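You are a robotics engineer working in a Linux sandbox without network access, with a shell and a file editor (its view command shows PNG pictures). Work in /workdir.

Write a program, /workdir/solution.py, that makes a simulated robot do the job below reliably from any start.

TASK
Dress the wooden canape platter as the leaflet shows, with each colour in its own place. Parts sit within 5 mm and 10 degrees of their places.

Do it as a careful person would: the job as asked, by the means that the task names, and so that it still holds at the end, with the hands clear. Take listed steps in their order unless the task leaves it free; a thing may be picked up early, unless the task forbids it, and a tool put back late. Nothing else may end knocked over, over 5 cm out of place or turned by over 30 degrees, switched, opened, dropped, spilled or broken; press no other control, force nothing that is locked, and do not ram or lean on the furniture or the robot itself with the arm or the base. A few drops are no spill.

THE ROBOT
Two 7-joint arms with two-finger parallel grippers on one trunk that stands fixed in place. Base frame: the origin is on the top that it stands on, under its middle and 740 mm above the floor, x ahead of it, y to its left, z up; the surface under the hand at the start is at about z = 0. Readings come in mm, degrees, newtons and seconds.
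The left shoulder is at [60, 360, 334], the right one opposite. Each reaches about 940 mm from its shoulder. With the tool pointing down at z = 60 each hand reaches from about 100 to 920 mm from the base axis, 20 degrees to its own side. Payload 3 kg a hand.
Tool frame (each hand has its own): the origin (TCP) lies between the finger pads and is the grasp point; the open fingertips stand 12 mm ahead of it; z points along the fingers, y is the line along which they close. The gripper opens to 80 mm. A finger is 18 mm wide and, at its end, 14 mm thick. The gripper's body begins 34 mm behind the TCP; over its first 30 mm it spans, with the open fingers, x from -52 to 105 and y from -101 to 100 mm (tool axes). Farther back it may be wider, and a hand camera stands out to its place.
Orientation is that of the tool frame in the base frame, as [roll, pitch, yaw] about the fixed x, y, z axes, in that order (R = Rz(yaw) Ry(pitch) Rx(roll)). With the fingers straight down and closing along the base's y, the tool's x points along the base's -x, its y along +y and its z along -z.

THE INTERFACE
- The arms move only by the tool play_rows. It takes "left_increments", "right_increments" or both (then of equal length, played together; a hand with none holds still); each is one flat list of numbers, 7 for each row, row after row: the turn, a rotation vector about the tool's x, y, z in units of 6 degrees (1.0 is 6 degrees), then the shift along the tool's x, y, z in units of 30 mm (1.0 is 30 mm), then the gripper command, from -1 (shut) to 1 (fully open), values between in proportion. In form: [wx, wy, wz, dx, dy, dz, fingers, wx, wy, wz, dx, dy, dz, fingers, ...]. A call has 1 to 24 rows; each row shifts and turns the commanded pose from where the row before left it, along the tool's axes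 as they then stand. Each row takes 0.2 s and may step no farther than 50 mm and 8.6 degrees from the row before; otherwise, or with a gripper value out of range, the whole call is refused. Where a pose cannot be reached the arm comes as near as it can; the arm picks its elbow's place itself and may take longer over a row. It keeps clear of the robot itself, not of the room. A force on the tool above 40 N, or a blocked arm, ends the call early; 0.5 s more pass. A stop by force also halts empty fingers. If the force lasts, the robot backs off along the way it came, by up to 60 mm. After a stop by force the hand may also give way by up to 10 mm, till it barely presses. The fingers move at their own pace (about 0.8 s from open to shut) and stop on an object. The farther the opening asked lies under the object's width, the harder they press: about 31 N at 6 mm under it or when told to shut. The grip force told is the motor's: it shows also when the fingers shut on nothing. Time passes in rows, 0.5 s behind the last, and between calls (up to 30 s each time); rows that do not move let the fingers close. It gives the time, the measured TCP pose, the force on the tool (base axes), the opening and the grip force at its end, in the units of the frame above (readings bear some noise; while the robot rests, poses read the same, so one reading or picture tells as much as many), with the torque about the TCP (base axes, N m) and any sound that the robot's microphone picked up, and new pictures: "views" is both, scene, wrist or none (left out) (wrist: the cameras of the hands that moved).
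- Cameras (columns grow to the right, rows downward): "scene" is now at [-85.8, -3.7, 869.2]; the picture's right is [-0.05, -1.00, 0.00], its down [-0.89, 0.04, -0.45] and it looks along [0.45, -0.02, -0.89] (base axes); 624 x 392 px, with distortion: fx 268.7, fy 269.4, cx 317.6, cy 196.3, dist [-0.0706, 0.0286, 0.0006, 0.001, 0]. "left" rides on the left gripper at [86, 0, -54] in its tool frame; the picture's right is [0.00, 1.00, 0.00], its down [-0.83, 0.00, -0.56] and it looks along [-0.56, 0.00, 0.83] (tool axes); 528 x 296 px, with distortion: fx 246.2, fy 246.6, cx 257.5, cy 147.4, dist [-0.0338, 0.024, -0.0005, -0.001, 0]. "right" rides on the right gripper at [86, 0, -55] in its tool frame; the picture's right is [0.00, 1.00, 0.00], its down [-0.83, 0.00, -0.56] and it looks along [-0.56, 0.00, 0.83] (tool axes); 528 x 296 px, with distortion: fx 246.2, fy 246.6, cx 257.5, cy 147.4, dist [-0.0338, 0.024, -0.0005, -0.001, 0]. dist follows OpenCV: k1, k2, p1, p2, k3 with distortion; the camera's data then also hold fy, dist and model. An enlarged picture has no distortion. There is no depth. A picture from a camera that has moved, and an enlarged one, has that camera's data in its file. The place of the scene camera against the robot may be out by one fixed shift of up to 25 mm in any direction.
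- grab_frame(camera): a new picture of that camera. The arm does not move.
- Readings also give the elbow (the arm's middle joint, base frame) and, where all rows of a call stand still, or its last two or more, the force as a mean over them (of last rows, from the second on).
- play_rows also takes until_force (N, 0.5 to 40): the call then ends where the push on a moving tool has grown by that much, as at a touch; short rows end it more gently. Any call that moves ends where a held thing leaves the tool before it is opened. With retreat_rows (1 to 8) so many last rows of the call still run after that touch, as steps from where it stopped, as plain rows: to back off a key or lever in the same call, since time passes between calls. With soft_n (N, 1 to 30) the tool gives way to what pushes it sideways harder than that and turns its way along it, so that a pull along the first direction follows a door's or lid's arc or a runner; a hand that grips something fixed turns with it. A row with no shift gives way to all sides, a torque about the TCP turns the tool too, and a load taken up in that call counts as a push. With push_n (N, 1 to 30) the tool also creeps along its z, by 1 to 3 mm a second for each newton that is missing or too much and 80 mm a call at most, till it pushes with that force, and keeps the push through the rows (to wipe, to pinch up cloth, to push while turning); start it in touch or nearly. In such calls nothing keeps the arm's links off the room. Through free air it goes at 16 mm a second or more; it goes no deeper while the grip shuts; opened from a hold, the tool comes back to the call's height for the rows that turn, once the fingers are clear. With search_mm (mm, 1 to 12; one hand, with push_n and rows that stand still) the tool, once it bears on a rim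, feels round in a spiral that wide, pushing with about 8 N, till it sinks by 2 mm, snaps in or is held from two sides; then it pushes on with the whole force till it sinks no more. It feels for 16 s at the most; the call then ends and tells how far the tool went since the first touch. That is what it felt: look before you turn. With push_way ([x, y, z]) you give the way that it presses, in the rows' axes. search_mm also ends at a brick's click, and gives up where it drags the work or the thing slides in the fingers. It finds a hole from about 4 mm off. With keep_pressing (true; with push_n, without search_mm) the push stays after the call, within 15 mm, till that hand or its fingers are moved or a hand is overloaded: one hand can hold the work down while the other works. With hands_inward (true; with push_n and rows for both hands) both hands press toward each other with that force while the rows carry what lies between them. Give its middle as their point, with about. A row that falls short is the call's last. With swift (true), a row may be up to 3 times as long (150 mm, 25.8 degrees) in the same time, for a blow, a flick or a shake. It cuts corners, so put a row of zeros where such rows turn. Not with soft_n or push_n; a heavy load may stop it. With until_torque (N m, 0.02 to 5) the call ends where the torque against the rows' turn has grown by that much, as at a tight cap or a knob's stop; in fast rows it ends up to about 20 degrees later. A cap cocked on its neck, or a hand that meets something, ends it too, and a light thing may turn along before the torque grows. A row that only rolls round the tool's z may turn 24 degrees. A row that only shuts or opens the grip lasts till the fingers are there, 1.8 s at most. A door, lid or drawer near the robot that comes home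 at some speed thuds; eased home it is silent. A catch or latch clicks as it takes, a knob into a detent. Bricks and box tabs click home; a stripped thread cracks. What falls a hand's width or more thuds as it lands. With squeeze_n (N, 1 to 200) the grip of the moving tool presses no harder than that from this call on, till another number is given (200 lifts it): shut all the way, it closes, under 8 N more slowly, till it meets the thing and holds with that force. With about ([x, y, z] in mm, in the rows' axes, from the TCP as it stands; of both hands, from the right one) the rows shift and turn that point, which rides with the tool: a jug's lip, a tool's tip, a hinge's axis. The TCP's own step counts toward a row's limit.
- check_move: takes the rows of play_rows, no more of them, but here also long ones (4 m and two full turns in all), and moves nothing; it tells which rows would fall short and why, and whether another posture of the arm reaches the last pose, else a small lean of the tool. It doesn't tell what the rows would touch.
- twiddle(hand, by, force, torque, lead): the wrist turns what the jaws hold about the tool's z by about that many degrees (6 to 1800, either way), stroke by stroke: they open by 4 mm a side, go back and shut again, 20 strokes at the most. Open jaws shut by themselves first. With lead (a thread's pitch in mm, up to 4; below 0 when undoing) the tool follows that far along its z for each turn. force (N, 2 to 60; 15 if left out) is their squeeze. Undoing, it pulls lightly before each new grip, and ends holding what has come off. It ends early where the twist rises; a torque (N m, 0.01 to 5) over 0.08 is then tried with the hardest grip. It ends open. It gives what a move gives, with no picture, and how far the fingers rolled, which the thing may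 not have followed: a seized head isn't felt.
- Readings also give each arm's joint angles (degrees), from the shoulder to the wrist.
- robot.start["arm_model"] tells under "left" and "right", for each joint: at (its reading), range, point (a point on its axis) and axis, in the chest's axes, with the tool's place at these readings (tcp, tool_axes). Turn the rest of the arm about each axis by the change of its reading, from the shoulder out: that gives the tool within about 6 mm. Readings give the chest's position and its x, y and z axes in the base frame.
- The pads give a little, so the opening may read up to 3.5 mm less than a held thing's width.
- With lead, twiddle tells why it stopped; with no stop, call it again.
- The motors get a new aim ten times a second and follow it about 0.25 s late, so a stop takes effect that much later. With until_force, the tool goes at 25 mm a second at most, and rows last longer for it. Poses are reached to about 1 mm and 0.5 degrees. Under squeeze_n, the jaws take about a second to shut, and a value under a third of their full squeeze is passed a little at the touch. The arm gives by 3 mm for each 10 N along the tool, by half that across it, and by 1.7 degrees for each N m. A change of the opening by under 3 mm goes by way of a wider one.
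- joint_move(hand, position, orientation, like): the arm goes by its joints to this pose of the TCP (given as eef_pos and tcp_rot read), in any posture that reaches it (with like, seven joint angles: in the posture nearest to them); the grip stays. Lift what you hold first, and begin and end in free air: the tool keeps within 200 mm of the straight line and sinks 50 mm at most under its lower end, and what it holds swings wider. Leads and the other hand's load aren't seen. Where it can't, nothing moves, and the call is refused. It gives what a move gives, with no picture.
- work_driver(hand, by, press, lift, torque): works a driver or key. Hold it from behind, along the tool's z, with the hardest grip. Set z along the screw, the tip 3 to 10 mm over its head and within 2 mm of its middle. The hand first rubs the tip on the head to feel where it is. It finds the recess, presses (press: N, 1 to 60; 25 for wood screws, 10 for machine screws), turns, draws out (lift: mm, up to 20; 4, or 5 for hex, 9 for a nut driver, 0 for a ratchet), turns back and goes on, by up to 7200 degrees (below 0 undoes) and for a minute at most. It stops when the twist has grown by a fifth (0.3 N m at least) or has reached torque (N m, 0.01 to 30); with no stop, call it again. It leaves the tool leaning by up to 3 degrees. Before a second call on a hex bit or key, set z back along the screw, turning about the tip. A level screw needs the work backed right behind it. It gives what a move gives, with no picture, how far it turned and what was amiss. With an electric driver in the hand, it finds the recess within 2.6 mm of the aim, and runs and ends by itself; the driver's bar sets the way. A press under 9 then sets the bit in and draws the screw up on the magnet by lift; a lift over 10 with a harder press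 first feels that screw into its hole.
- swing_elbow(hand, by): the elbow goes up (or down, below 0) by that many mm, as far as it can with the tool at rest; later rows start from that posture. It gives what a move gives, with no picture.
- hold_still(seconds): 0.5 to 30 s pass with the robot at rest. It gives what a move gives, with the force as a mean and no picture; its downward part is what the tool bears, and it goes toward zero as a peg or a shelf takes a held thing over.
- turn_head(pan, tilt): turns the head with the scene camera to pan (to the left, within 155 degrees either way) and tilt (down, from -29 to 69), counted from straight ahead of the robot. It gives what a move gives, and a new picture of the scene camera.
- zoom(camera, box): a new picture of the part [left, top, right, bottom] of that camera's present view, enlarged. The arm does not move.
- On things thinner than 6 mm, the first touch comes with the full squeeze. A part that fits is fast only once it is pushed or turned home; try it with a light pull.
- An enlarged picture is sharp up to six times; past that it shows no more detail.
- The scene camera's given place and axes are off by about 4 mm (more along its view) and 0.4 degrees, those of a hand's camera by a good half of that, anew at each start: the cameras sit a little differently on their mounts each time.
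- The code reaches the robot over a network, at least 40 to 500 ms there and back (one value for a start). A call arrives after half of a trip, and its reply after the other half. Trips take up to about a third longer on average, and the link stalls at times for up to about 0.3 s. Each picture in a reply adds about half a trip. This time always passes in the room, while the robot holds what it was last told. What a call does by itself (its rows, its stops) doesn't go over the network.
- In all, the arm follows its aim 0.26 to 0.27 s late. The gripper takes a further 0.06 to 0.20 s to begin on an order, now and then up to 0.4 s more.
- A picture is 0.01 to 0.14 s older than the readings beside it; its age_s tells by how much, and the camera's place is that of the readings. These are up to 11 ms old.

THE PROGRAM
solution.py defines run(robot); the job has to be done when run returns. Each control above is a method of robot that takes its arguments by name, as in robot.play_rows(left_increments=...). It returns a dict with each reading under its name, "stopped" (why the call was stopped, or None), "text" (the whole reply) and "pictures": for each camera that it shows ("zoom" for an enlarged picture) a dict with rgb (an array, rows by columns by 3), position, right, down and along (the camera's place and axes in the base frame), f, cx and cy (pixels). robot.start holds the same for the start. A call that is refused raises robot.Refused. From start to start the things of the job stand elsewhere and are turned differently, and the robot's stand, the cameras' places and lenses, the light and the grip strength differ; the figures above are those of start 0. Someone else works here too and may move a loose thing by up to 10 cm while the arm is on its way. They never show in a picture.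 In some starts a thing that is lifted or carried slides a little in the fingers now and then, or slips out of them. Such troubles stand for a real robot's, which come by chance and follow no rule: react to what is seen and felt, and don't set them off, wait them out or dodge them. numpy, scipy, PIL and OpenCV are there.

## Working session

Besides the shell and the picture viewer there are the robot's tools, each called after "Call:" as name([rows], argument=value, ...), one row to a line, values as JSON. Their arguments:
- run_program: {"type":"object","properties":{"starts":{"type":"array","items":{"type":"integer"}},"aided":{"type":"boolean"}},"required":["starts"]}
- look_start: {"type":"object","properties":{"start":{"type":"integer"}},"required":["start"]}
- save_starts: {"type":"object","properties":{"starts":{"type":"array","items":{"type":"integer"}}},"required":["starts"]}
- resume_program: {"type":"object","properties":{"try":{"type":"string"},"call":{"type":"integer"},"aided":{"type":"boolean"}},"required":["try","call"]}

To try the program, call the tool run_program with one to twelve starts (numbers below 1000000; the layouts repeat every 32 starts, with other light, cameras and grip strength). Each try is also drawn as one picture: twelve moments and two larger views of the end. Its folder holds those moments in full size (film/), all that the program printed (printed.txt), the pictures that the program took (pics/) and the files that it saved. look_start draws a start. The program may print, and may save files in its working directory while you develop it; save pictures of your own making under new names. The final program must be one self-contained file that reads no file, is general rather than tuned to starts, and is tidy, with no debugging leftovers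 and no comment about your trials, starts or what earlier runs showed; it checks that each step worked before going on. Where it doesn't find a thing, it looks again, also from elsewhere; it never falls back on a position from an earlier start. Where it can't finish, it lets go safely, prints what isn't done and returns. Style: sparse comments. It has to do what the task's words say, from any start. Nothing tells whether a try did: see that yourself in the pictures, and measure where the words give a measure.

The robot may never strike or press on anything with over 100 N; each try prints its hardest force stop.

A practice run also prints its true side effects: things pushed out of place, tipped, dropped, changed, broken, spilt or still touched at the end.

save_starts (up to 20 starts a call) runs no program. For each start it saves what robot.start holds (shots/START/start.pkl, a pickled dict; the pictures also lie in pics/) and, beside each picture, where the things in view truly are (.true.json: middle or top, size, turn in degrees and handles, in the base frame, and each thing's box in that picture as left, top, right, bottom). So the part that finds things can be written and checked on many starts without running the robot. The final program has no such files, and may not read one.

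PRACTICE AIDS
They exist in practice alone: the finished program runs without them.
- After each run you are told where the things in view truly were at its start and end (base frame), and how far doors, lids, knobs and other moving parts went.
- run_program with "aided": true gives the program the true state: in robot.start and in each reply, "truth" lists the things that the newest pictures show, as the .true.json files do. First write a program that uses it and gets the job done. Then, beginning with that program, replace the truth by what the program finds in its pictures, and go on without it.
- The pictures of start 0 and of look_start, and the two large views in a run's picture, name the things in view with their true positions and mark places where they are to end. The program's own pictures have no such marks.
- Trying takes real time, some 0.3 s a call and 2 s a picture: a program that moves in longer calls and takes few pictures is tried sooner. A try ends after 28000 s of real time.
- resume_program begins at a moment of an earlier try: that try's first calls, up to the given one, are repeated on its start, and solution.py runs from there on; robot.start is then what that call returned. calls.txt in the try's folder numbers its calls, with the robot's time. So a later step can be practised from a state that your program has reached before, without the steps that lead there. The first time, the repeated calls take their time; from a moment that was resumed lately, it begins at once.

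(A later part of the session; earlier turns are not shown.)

View /workdir/tmp/m0.png

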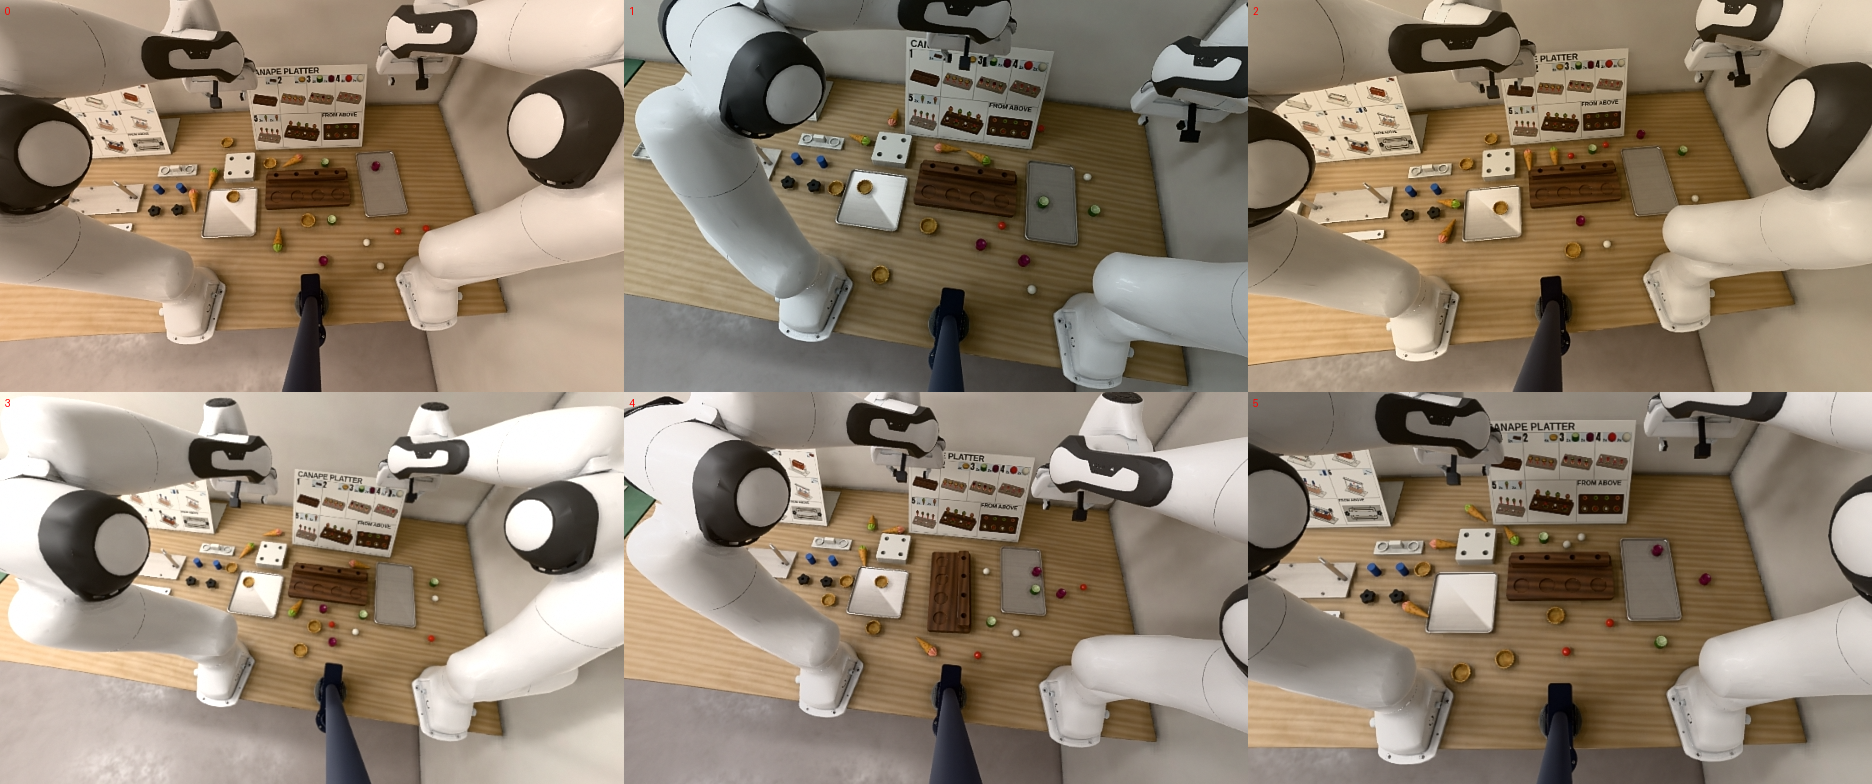

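View /workdir/tmp/m6.png

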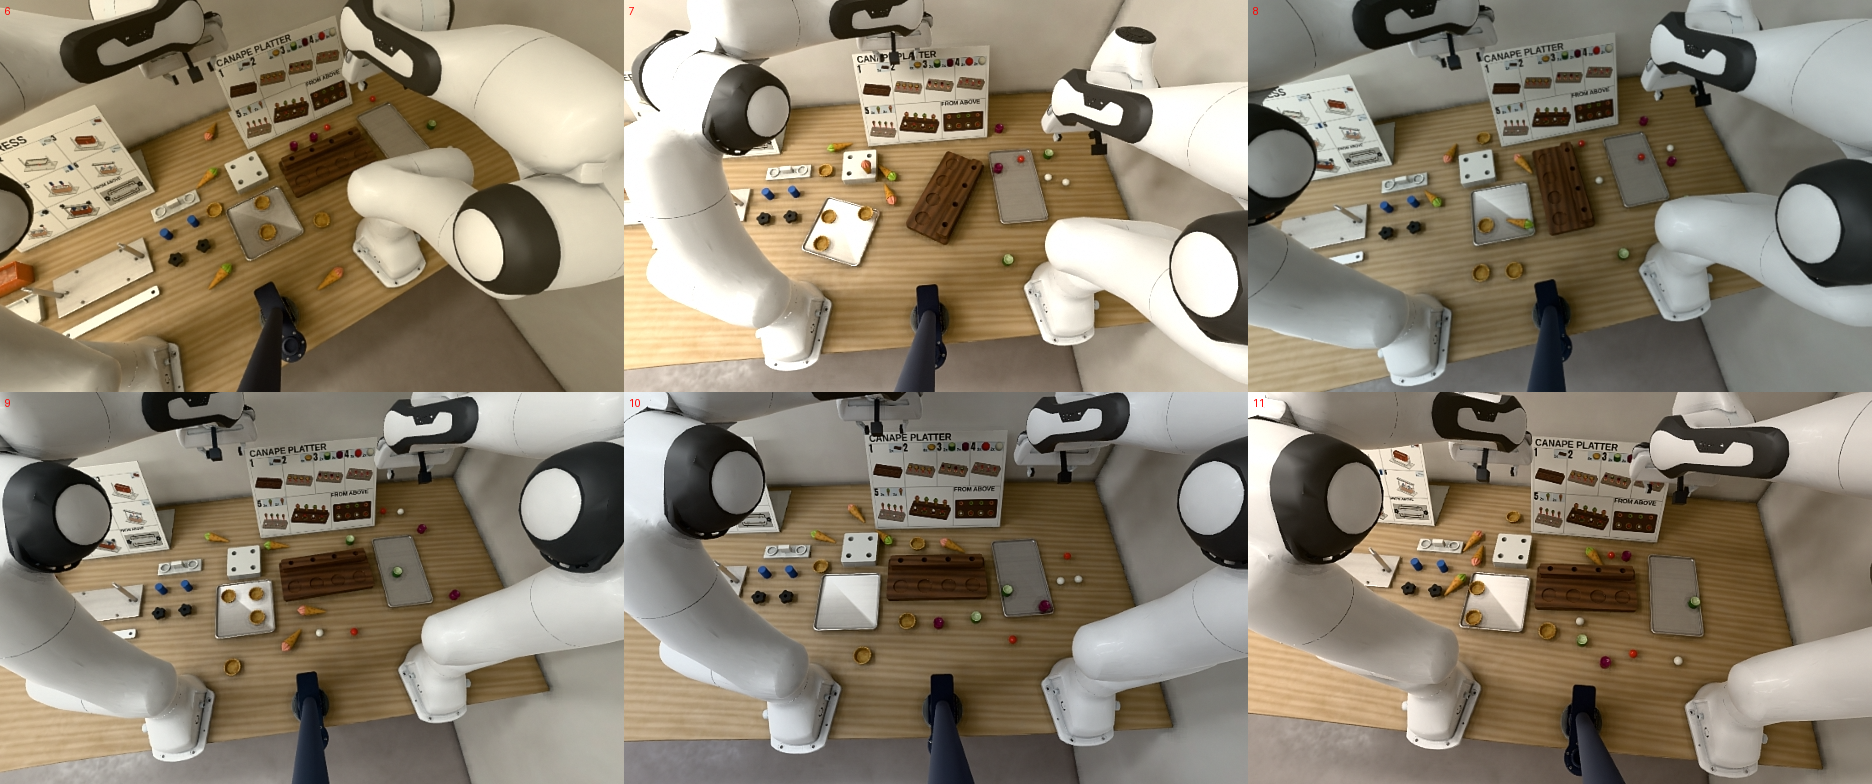

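View /workdir/tmp/m12.png

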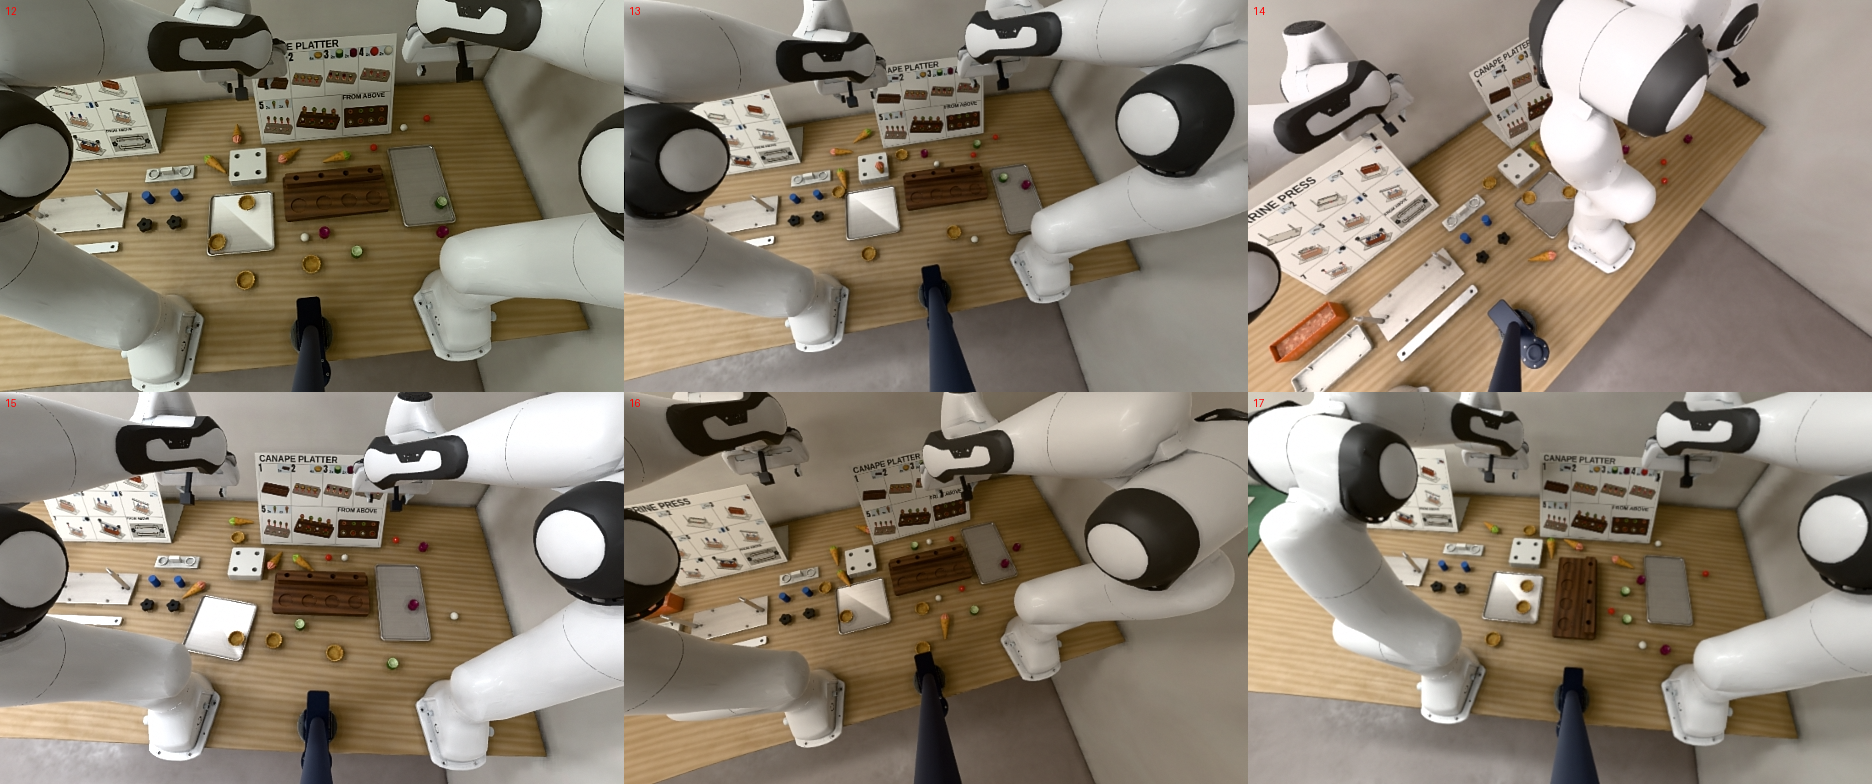

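View /workdir/tmp/m18.png

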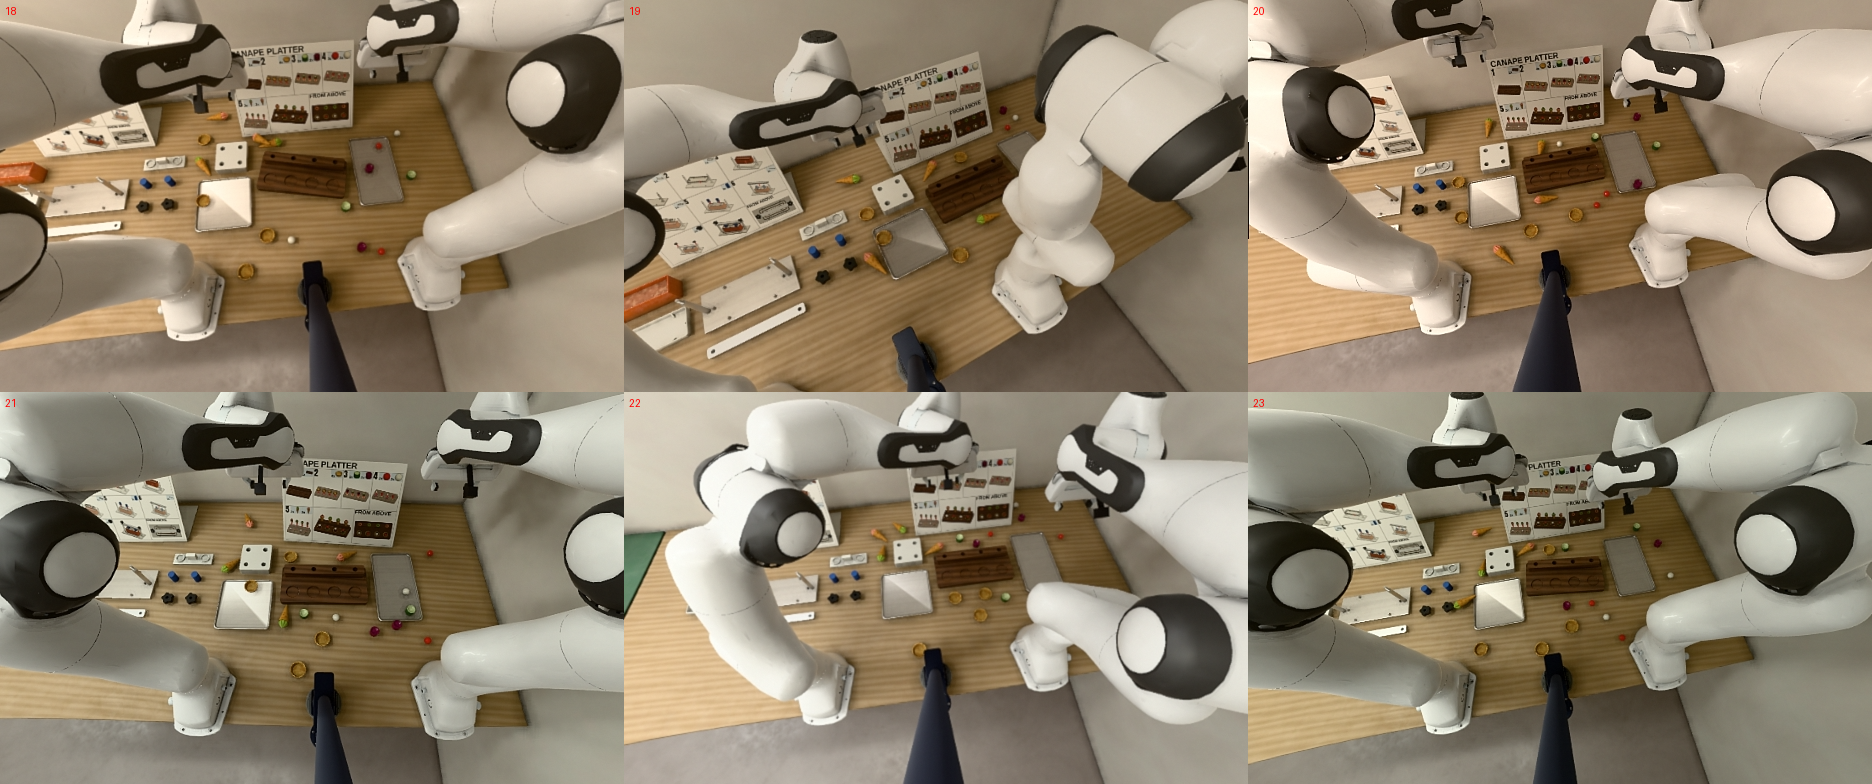

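View /workdir/tmp/m24.png

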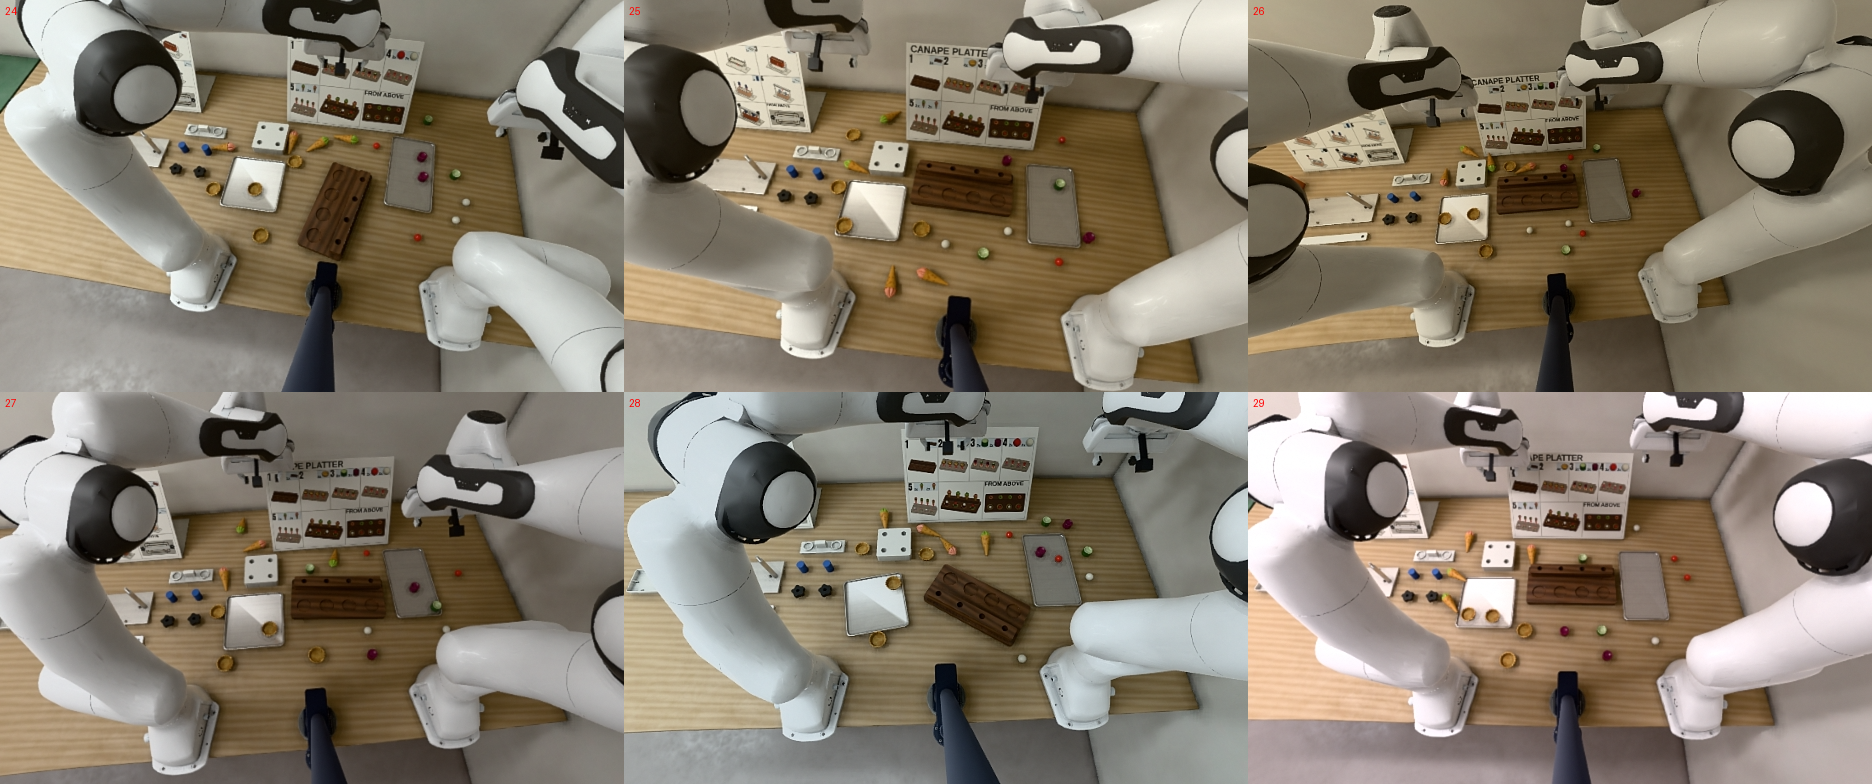

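```bash
cd /workdir; cat > tmp/lay.py <<'E'
import json, numpy as np
from PIL import Image, ImageDraw
col={'tart shell':'orange','beetroot cup':'purple','cucumber cup':'green','cherry tomato':'red','mozzarella pearl':'gray','salmon cone':'salmon','avocado cone':'lime'}
W=Image.new('RGB',(8*240,4*220),'white'); D=ImageDraw.Draw(W)
for s in range(32):
    t=json.load(open(f'shots/{s}/pics/000_scene.true.json'))['things']
    ox,oy=240*(s%8),220*(s//8)
    P=lambda x,y:(ox+90-y*0.13,oy+160-x*0.13*1)
    D.rectangle([ox,oy,ox+239,oy+219],outline='black'); D.text((ox+3,oy+3),str(s),fill='black')
    for y in (360,-360):
        u,v=P(60,y); D.ellipse([u-9,v-9,u+9,v+9],outline='blue')
    for x in t:
        c=x['centre']
        if 'platter' in x['name']:
            a=np.radians(x['yaw']); ex=np.array([np.cos(a),np.sin(a)]); ey=np.array([-ex[1],ex[0]])
            D.polygon([P(*(c[:2]+150*i*ex+70*j*ey)) for i,j in((1,1),(1,-1),(-1,-1),(-1,1))],outline='brown')
        else:
            u,v=P(*c[:2]); D.ellipse([u-3,v-3,u+3,v+3],fill=col[x['name']])
    odd=[(x['name'],x['centre'],x['tilt'],x['foot_top_z']) for x in t if 'platter' not in x['name'] and (('cone' in x['name'] and (x['tilt']!=80 or x['centre'][2] not in (11,))) or ('cone' not in x['name'] and x['tilt']!=0))]
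    print(s,len(t),odd)
W.save('tmp/lay.png')
E
python3 tmp/lay.py
```

```text
0 16 []
1 16 []
2 16 []
3 16 []
4 16 []
5 16 []Traceback (most recent call last):
  File "/workdir/tmp/lay.py", line 18, in <module>
    u,v=P(*c[:2]); D.ellipse([u-3,v-3,u+3,v+3],fill=col[x['name']])
                                                    ~~~^^^^^^^^^^^
KeyError: 'cone stand'
```

View /workdir/tmp/lay.png

```text
The path /workdir/tmp/lay.png does not exist. Please provide a valid path.
```

```bash
cd /workdir; sed -i "s/col\[x\['name'\]\]/col.get(x['name'],'black')/" tmp/lay.py; python3 tmp/lay.py; python3 - <<'E'
import json,collections
C=collections.Counter(); ex={}
for s in range(32):
  for c in ('scene','left','right'):
    for x in json.load(open(f'shots/{s}/pics/000_{c}.true.json'))['things']:
        if c=='scene': C[x['name']]+=1
        ex[x['name']]=(s,x)
print(C)
for k,v in ex.items(): print(v)
E
```

```text
0 16 []
1 16 []
2 16 []
3 16 []
4 16 []
5 16 []
6 16 [('cone stand', [445.0, -100.0, 15.0], 0, [0.0, 30.0])]
7 16 [('salmon cone', [463.0, 168.0, 49.0], 0, [4.0, 94.0])]
8 16 [('avocado cone', [277.0, 44.0, 15.0], 80, [-12.0, 42.0])]
9 16 []
10 16 []
11 16 []
12 16 []
13 16 []
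14 16 []
15 16 []
16 16 [('avocado cone', [438.0, 221.0, 16.0], 91, [-5.0, 36.0])]
17 16 []
18 16 []
19 16 []
20 16 [('avocado cone', [502.0, -32.0, 19.0], 97, [-3.0, 40.0])]
21 16 []
22 16 []
23 16 [('avocado cone', [342.0, 297.0, 16.0], 91, [-4.0, 36.0])]
24 16 []
25 16 []
26 16 [('avocado cone', [545.0, 229.0, 17.0], 93, [-1.0, 36.0])]
27 16 []
28 16 []
29 16 [('avocado cone', [307.0, 393.0, 15.0], 89, [-5.0, 35.0]), ('avocado cone', [413.0, 391.0, 16.0], 92, [-5.0, 37.0])]
30 16 []
31 16 [('avocado cone', [319.0, 206.0, 16.0], 90, [-4.0, 35.0])]
Counter({'tart shell': 128, 'beetroot cup': 64, 'avocado cone': 64, 'cucumber cup': 62, 'cherry tomato': 62, 'mozzarella pearl': 61, 'salmon cone': 38, 'canape platter': 32, 'cone stand': 1})
(31, {'name': 'canape platter', 'centre': [273.0, -158.0, 24.0], 'size': [300.0, 140.0, 48.0], 'yaw': 0.0, 'tilt': 0, 'foot_top_z': [0.0, 48.0]})
(31, {'name': 'tart shell', 'centre': [255.0, 148.0, 12.0], 'size': [50.0, 50.0, 16.0], 'yaw': 134.0, 'tilt': 0, 'foot_top_z': [4.0, 20.0]})
(31, {'name': 'beetroot cup', 'centre': [481.0, -194.0, 11.0], 'size': [29.0, 29.0, 22.0], 'yaw': -86.0, 'tilt': 0, 'foot_top_z': [0.0, 22.0], 'box': [407, 5, 439, 31]})
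(31, {'name': 'mozzarella pearl', 'centre': [207.0, -319.0, 11.0], 'size': [23.0, 23.0, 22.0], 'yaw': 135.0, 'tilt': 0, 'foot_top_z': [0.0, 22.0]})
(31, {'name': 'salmon cone', 'centre': [557.0, -184.0, 11.0], 'size': [32.0, 32.0, 90.0], 'yaw': -180.0, 'tilt': 80, 'foot_top_z': [-16.0, 38.0], 'box': [380, 64, 443, 86]})
(31, {'name': 'cucumber cup', 'centre': [551.0, -352.0, 11.0], 'size': [29.0, 29.0, 22.0], 'yaw': 3.0, 'tilt': 0, 'foot_top_z': [0.0, 22.0], 'box': [292, 58, 313, 81]})
(31, {'name': 'cherry tomato', 'centre': [481.0, -252.0, 11.0], 'size': [23.0, 23.0, 22.0], 'yaw': -5.0, 'tilt': 0, 'foot_top_z': [0.0, 22.0], 'box': [372, 8, 390, 28]})
(31, {'name': 'avocado cone', 'centre': [675.0, 177.0, 11.0], 'size': [32.0, 32.0, 90.0], 'yaw': 29.0, 'tilt': 80, 'foot_top_z': [-16.0, 38.0]})
(6, {'name': 'cone stand', 'centre': [445.0, -100.0, 15.0], 'size': [110.0, 110.0, 30.0], 'yaw': -90.0, 'tilt': 0, 'foot_top_z': [0.0, 30.0], 'box': [412, 93, 512, 155]})
```

View /workdir/tmp/lay.png

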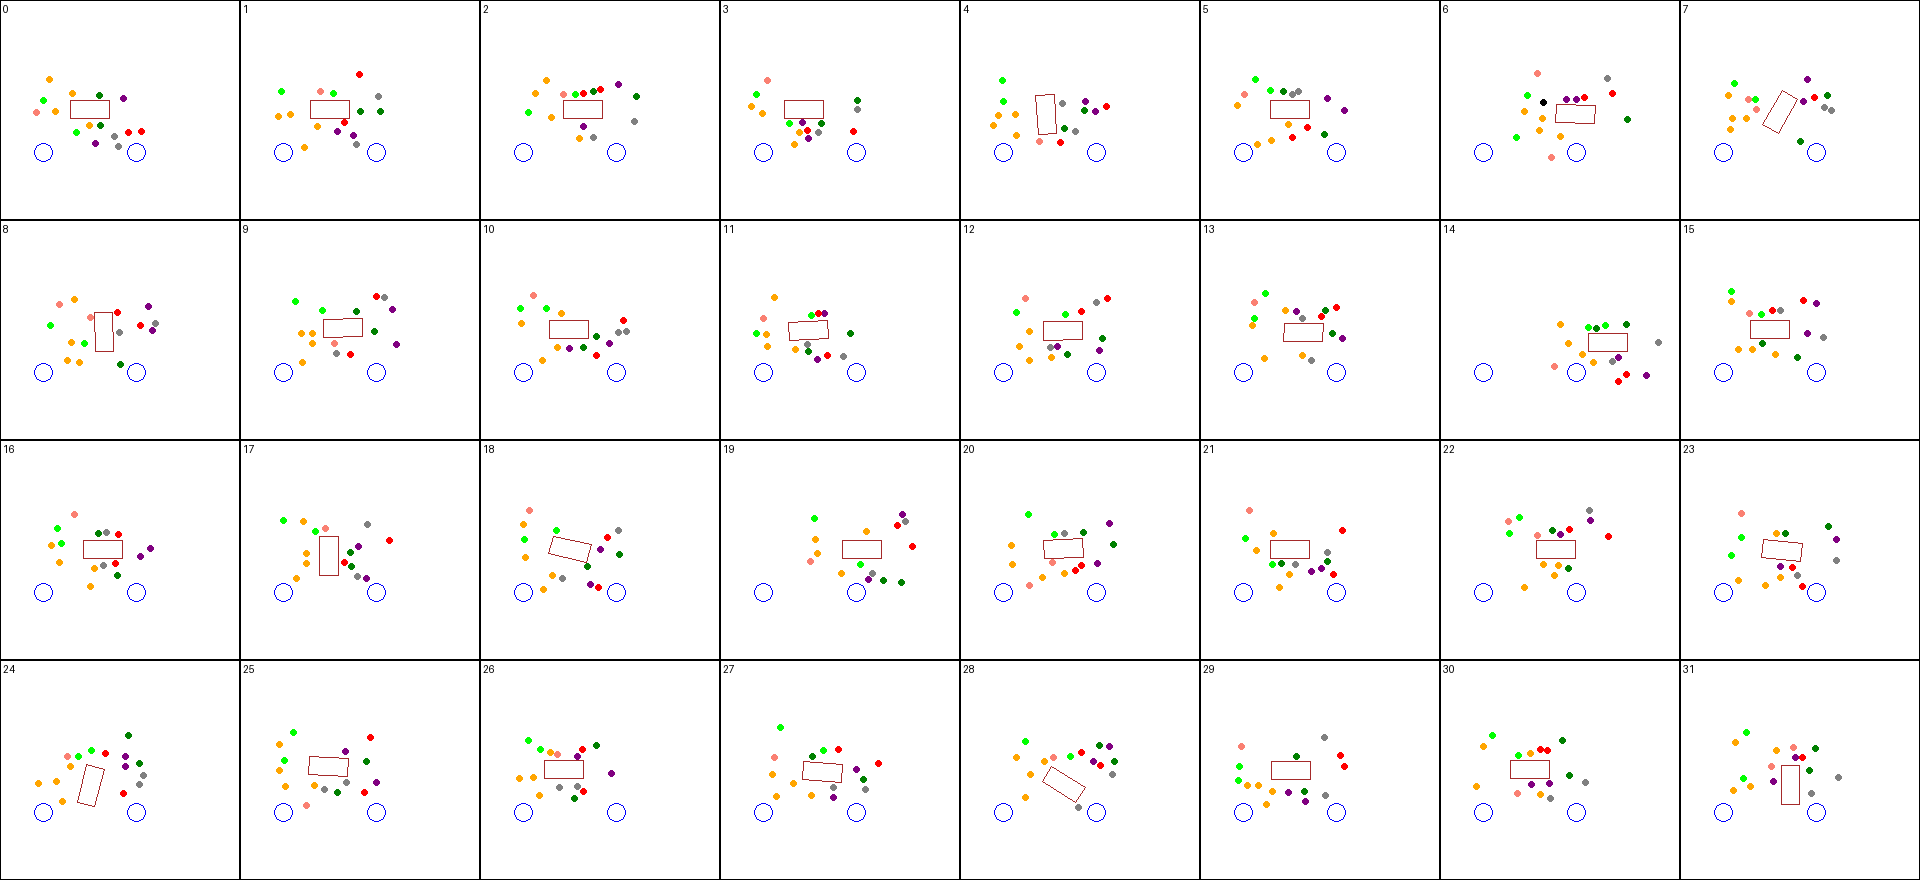

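```bash
cd /workdir; cat > solution.py <<'E'
import numpy as np, pickle
from PIL import Image
def run(robot):
    def z(cam, box, name):
        r = robot.zoom(camera=cam, box=box)
        p = r['pictures']['zoom']
        print(name, r['text'], {k:(v.shape if k=='rgb' else v) for k,v in p.items()})
        Image.fromarray(p['rgb']).save(name+'.png')
    z('scene', [240,25,385,135], 'leaf')
    z('scene', [255,145,375,220], 'plat')
    z('scene', [160,130,280,210], 'stand')
    z('scene', [0,0,624,392], 'all')
    z('scene', [300,85,370,130], 'above')
    z('scene', [255,80,325,130], 'five')
E
```

```text
(no output)
```

Call:
run_program(starts=[5], aided=true)

```text
start 5: the program ran to its end; ended at 3 s after 6 calls; force stops 0; side effects: none; picture: runs/004_start5/film.png
truly, at the start (base frame, mm): canape platter middle [390.0, 0.0, 24.0], turned -90.0 degrees; tart shell middle [420.0, 404.0, 8.0], turned -97.0 degrees; beetroot cup middle [476.0, -292.0, 15.0], turned 133.0 degrees; mozzarella pearl middle [501.0, -21.0, 11.0], turned 80.0 degrees; salmon cone middle [506.0, 352.0, 11.0], turned -177.0 degrees; tart shell middle [153.0, 143.0, 8.0], turned -110.0 degrees; cucumber cup middle [194.0, -265.0, 11.0], turned 165.0 degrees; cherry tomato middle [172.0, -16.0, 11.0], turned -32.0 degrees; avocado cone middle [623.0, 268.0, 11.0], turned 147.0 degrees; tart shell middle [118.0, 252.0, 8.0], turned -96.0 degrees; beetroot cup middle [379.0, -420.0, 11.0], turned 134.0 degrees; mozzarella pearl middle [528.0, -66.0, 11.0], turned -18.0 degrees; avocado cone middle [537.0, 150.0, 11.0], turned -61.0 degrees; tart shell middle [271.0, 12.0, 8.0], turned 153.0 degrees; cucumber cup middle [525.0, 49.0, 11.0], turned 59.0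 degrees; cherry tomato middle [249.0, -134.0, 11.0], turned 10.0 degrees
truly, at the end (base frame, mm): canape platter middle [390.0, 0.0, 24.0], turned -90.0 degrees; tart shell middle [420.0, 404.0, 8.0], turned -97.0 degrees; beetroot cup middle [476.0, -292.0, 15.0], turned 133.0 degrees; mozzarella pearl middle [501.0, -21.0, 11.0], turned 80.0 degrees; salmon cone middle [506.0, 352.0, 11.0], turned -177.0 degrees; tart shell middle [153.0, 143.0, 8.0], turned -110.0 degrees; cucumber cup middle [194.0, -265.0, 11.0], turned 165.0 degrees; cherry tomato middle [172.0, -16.0, 11.0], turned -32.0 degrees; avocado cone middle [623.0, 268.0, 11.0], turned 147.0 degrees; tart shell middle [118.0, 252.0, 8.0], turned -96.0 degrees; beetroot cup middle [379.0, -420.0, 11.0], turned 134.0 degrees; mozzarella pearl middle [528.0, -66.0, 11.0], turned -18.0 degrees; avocado cone middle [537.0, 150.0, 11.0], turned -61.0 degrees; tart shell middle [271.0, 12.0, 8.0], turned 153.0 degrees; cucumber cup middle [525.0, 49.0, 11.0], turned 59.0 degrees; cherry tomato middle [249.0, -134.0, 11.0], turned 10.0 degrees
leaf 3.43 times; it has an f, cx and cy of its own {'position': array([-8.610e+01, -4.000e-01,  8.689e+02]), 'right': array([-0.0051, -1.    ,  0.    ]), 'down': array([-0.8961,  0.0046, -0.4437]), 'along': array([ 0.4437, -0.0023, -0.8962]), 'f': 1166.0, 'cx': 330.2, 'cy': 598.5, 'age_s': 0.051, 'rgb': (388, 624, 3)}
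plat 5.18 times; it has an f, cx and cy of its own {'position': array([-8.610e+01, -4.000e-01,  8.689e+02]), 'right': array([-0.0051, -1.    ,  0.    ]), 'down': array([-0.8961,  0.0046, -0.4437]), 'along': array([ 0.4437, -0.0023, -0.8962]), 'f': 1759.6, 'cx': 325.6, 'cy': 265.7, 'age_s': 0.047, 'rgb': (388, 624, 3)}
stand 4.78 times; it has an f, cx and cy of its own {'position': array([-8.610e+01, -4.000e-01,  8.689e+02]), 'right': array([-0.0051, -1.    ,  0.    ]), 'down': array([-0.8961,  0.0046, -0.4437]), 'along': array([ 0.4437, -0.0023, -0.8962]), 'f': 1626.3, 'cx': 785.8, 'cy': 322.1, 'age_s': 0.037, 'rgb': (388, 624, 3)}
all 0.95 times; it has an f, cx and cy of its own {'position': array([-8.610e+01, -4.000e-01,  8.689e+02]), 'right': array([-0.0051, -1.    ,  0.    ]), 'down': array([-0.8961,  0.0046, -0.4437]), 'along': array([ 0.4437, -0.0023, -0.8962]), 'f': 322.5, 'cx': 317.7, 'cy': 194.8, 'age_s': 0.043, 'rgb': (388, 624, 3)}
above 8.49 times; it has an f, cx and cy of its own {'position': array([-8.610e+01, -4.000e-01,  8.689e+02]), 'right': array([-0.0051, -1.    ,  0.    ]), 'down': array([-0.8961,  0.0046, -0.4437]), 'along': array([ 0.4437, -0.0023, -0.8962]), 'f': 2887.8, 'cx': 163.1, 'cy': 951.7, 'age_s': 0.039, 'rgb': (388, 624, 3)}
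five 7.61 times; it has an f, cx and cy of its own {'position': array([-8.610e+01, -4.000e-01,  8.689e+02]), 'right': array([-0.0051, -1.    ,  0.    ]), 'down': array([-0.8961,  0.0046, -0.4437]), 'along': array([ 0.4437, -0.0023, -0.8962]), 'f': 2587.9, 'cx': 524.6, 'cy': 893.2, 'age_s': 0.045, 'rgb': (388, 624, 3)}
```

```bash
cd /workdir; ls -R runs/004_start5 | head -60; cat runs/004_start5/calls.txt; cat > tmp/grid.py <<'E'
import sys
from PIL import Image, ImageDraw
out, cols, *fs = sys.argv[1:]
cols=int(cols); ims=[Image.open(f).convert('RGB') for f in fs]
w=max(i.width for i in ims); h=max(i.height for i in ims)
W=Image.new('RGB',(w*cols,h*((len(ims)+cols-1)//cols)))
for k,(i,f) in enumerate(zip(ims,fs)):
    ImageDraw.Draw(i).text((3,3),f.split('/')[-1],fill='cyan'); W.paste(i,(w*(k%cols),h*(k//cols)))
W.save(out)
E
cd runs/004_start5; python3 ../../tmp/grid.py ../../tmp/g.png 3 $(find . -name leaf.png) $(find . -name plat.png) $(find . -name stand.png) $(find . -name all.png) $(find . -name above.png) $(find . -name five.png)
```

```text
runs/004_start5:
above.png
all.png
calls.txt
film
film.png
five.png
leaf.png
pics
plat.png
printed.txt
solution.py
stand.png

runs/004_start5/film:
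00_0s.png
01_0s.png
02_0s.png
03_0s.png
04_0s.png
05_0s.png
06_3s.png
07_3s.png
08_3s.png
09_3s.png
10_3s.png
11_3s.png

runs/004_start5/pics:
000_left.json
000_left.png
000_right.json
000_right.png
000_scene.json
000_scene.png
001_zoom.json
001_zoom.png
002_zoom.json
002_zoom.png
003_zoom.json
003_zoom.png
004_zoom.json
004_zoom.png
005_zoom.json
005_zoom.png
006_zoom.json
006_zoom.png
1 0.2 s zoom
2 0.7 s zoom
3 1.4 s zoom
4 1.9 s zoom
5 2.5 s zoom
6 3.0 s zoom
```

View /workdir/tmp/g.png

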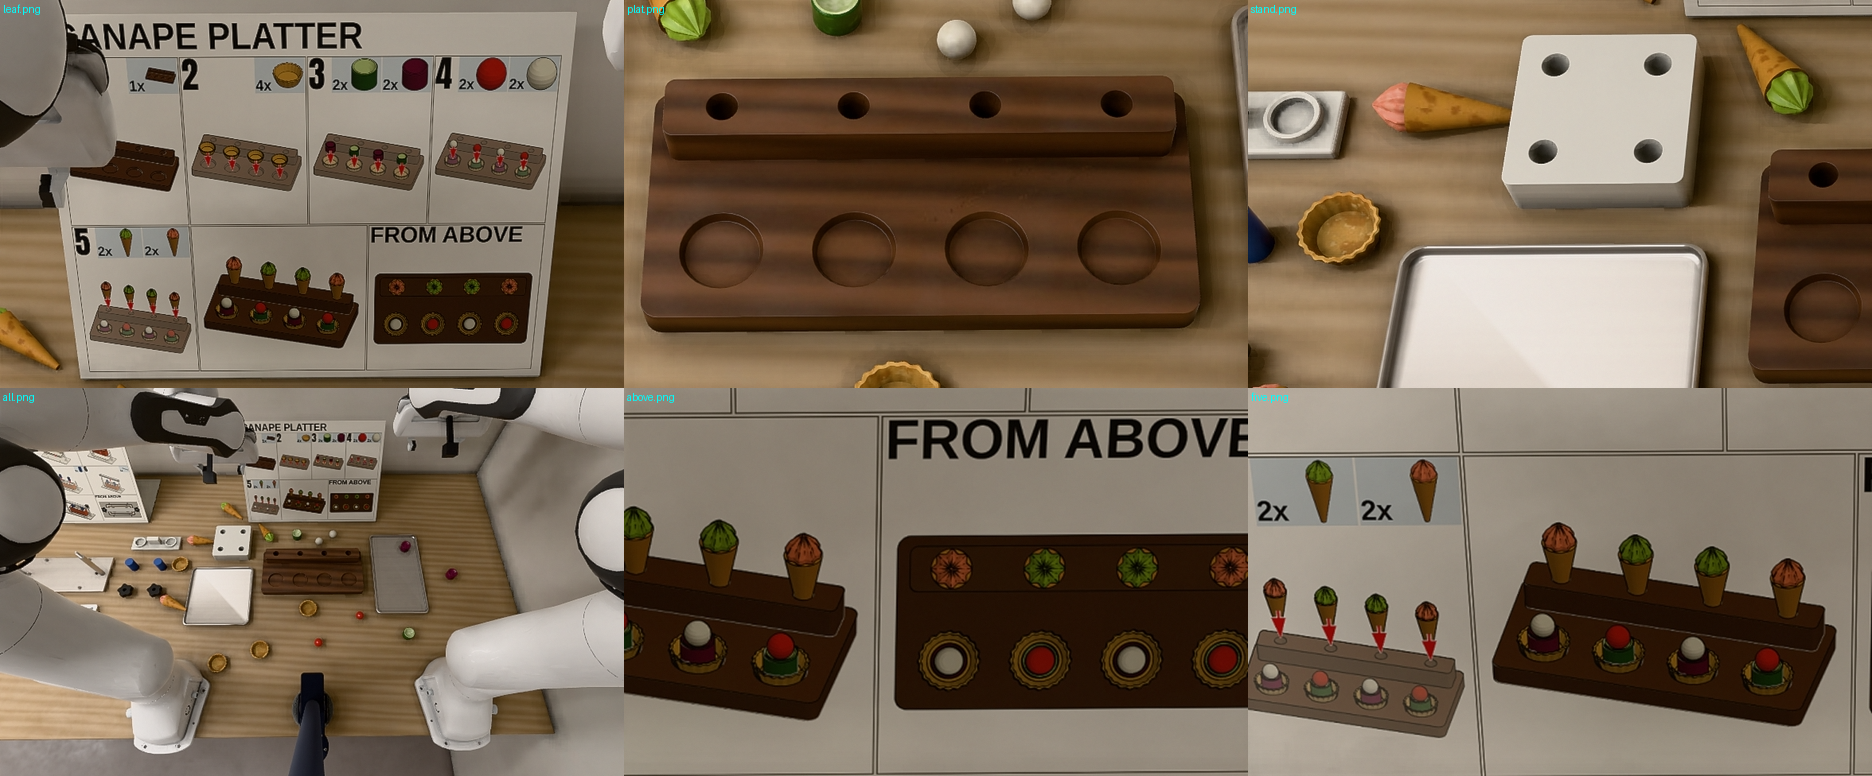

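```bash
cd /workdir; cat > tmp/lib0.py <<'E'
import numpy as np, pickle, time
from PIL import Image
from scipy.spatial.transform import Rotation as Rot
def pose(r,h): return np.array(r[h+'_eef_pos']), Rot.from_euler('xyz',r[h+'_tcp_rot'],degrees=True).as_matrix()
def eul(R): return [float(v) for v in Rot.from_matrix(R).as_euler('xyz',degrees=True)]
def rows(p0,R0,p1,R1,g,step=40,turn=8):
    w=Rot.from_matrix(R0.T@R1).as_rotvec()
    n=int(max(1,np.ceil(np.linalg.norm(p1-p0)/step),np.ceil(np.degrees(np.linalg.norm(w))/turn)))
    out=[];R=R0
    for i in range(n):
        out+= list(np.degrees(w/n)/6)+list(R.T@(p1-p0)/n/30)+[g]
        R=R@Rot.from_rotvec(w/n).as_matrix()
    return [float(v) for v in out]
def project(p,X):
    d=np.asarray(X,float)-p['position']; z=d@p['along']; x=d@p['right']/z; y=d@p['down']/z
    if 'dist' in p:
        k1,k2,p1,p2,k3=p['dist']; r=x*x+y*y; s=1+k1*r+k2*r*r
        x,y=x*s+2*p1*x*y+p2*(r+2*x*x), y*s+p1*(r+2*y*y)+2*p2*x*y
    return np.stack([p['cx']+p['f']*x,p['cy']+p.get('fy',p['f'])*y],-1)
DOWN=np.diag([-1.,1,-1])
def Rz(a): return Rot.from_euler('z',a,degrees=True).as_matrix()
def Ry(a): return Rot.from_euler('y',a,degrees=True).as_matrix()
def Rx(a): return Rot.from_euler('x',a,degrees=True).as_matrix()
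E
cat tmp/lib0.py > solution.py; cat >> solution.py <<'E'
def run(robot):
    S={'r':robot.start}; out={}
    def mv(h,p,R,g=1,**k):
        p0,R0=pose(S['r'],h); rw=rows(p0,R0,np.array(p,float),R,g)
        for i in range(0,len(rw),168):
            t=time.time(); S['r']=r=robot.play_rows(**{h+'_increments':rw[i:i+168]},**k)
        p1,R1=pose(r,h)
        print('mv',h,np.round(p1-p,1),np.round(np.degrees(Rot.from_matrix(R.T@R1).as_rotvec()),2),r[h+'_joint angles'],r['stopped'],r['clock'],round(time.time()-t,2))
    def jm(h,p,R,**k):
        t=time.time()
        try: S['r']=r=robot.joint_move(hand=h,position=[float(v) for v in p],orientation=eul(R),**k)
        except robot.Refused as e: print('refused',e); return
        p1,R1=pose(r,h)
        print('jm',h,np.round(p1-p,1),np.round(np.degrees(Rot.from_matrix(R.T@R1).as_rotvec()),2),r[h+'_joint angles'],r['stopped'],r['clock'],round(time.time()-t,2))
    sc=robot.start['pictures']['scene']
    def shot(name,X,w):
        u,v=project(sc,X)
        r=robot.zoom(camera='scene',box=[int(u-w),int(v-w*.63),int(u+w),int(v+w*.63)])
        out[name]=(r['pictures']['zoom'],S['r']); Image.fromarray(r['pictures']['zoom']['rgb']).save(name+'.png')
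    for h in('left','right'):
        p,R=pose(S['r'],h); mv(h,[p[0],p[1],450],R)
    print(S['r']['text'])
    mv('right',[400,-450,450],DOWN)
    mv('left',[400,200,450],DOWN)
    P=np.array([330,0,380.]); d=P-sc['position']; d/=np.linalg.norm(d)
    z=np.array([0,-1.,0]); z-=d*(z@d); z/=np.linalg.norm(z)
    for name,R in (('side',np.stack([np.cross(d,z),d,z],1)),('back',np.stack([d,np.cross(z,d),z],1)),('front',np.stack([-d,np.cross(z,-d),z],1)),('side2',np.stack([np.cross(-d,z),-d,z],1))):
        jm('left',P,R)
        shot(name,P-60*z,100)
        shot(name+'_f',P-15*z,55)
    print(S['r']['text'])
    p,R=pose(S['r'],'left')
    print(robot.check_move(left_increments=rows(p,R,p+[900,0,0],R,1,step=300))['text'])
    print(robot.check_move(left_increments=rows(p,R,p+[0,0,50],R,1,step=300)))
    pickle.dump(out,open('grip.pkl','wb'))
E
```

```text
(no output)
```

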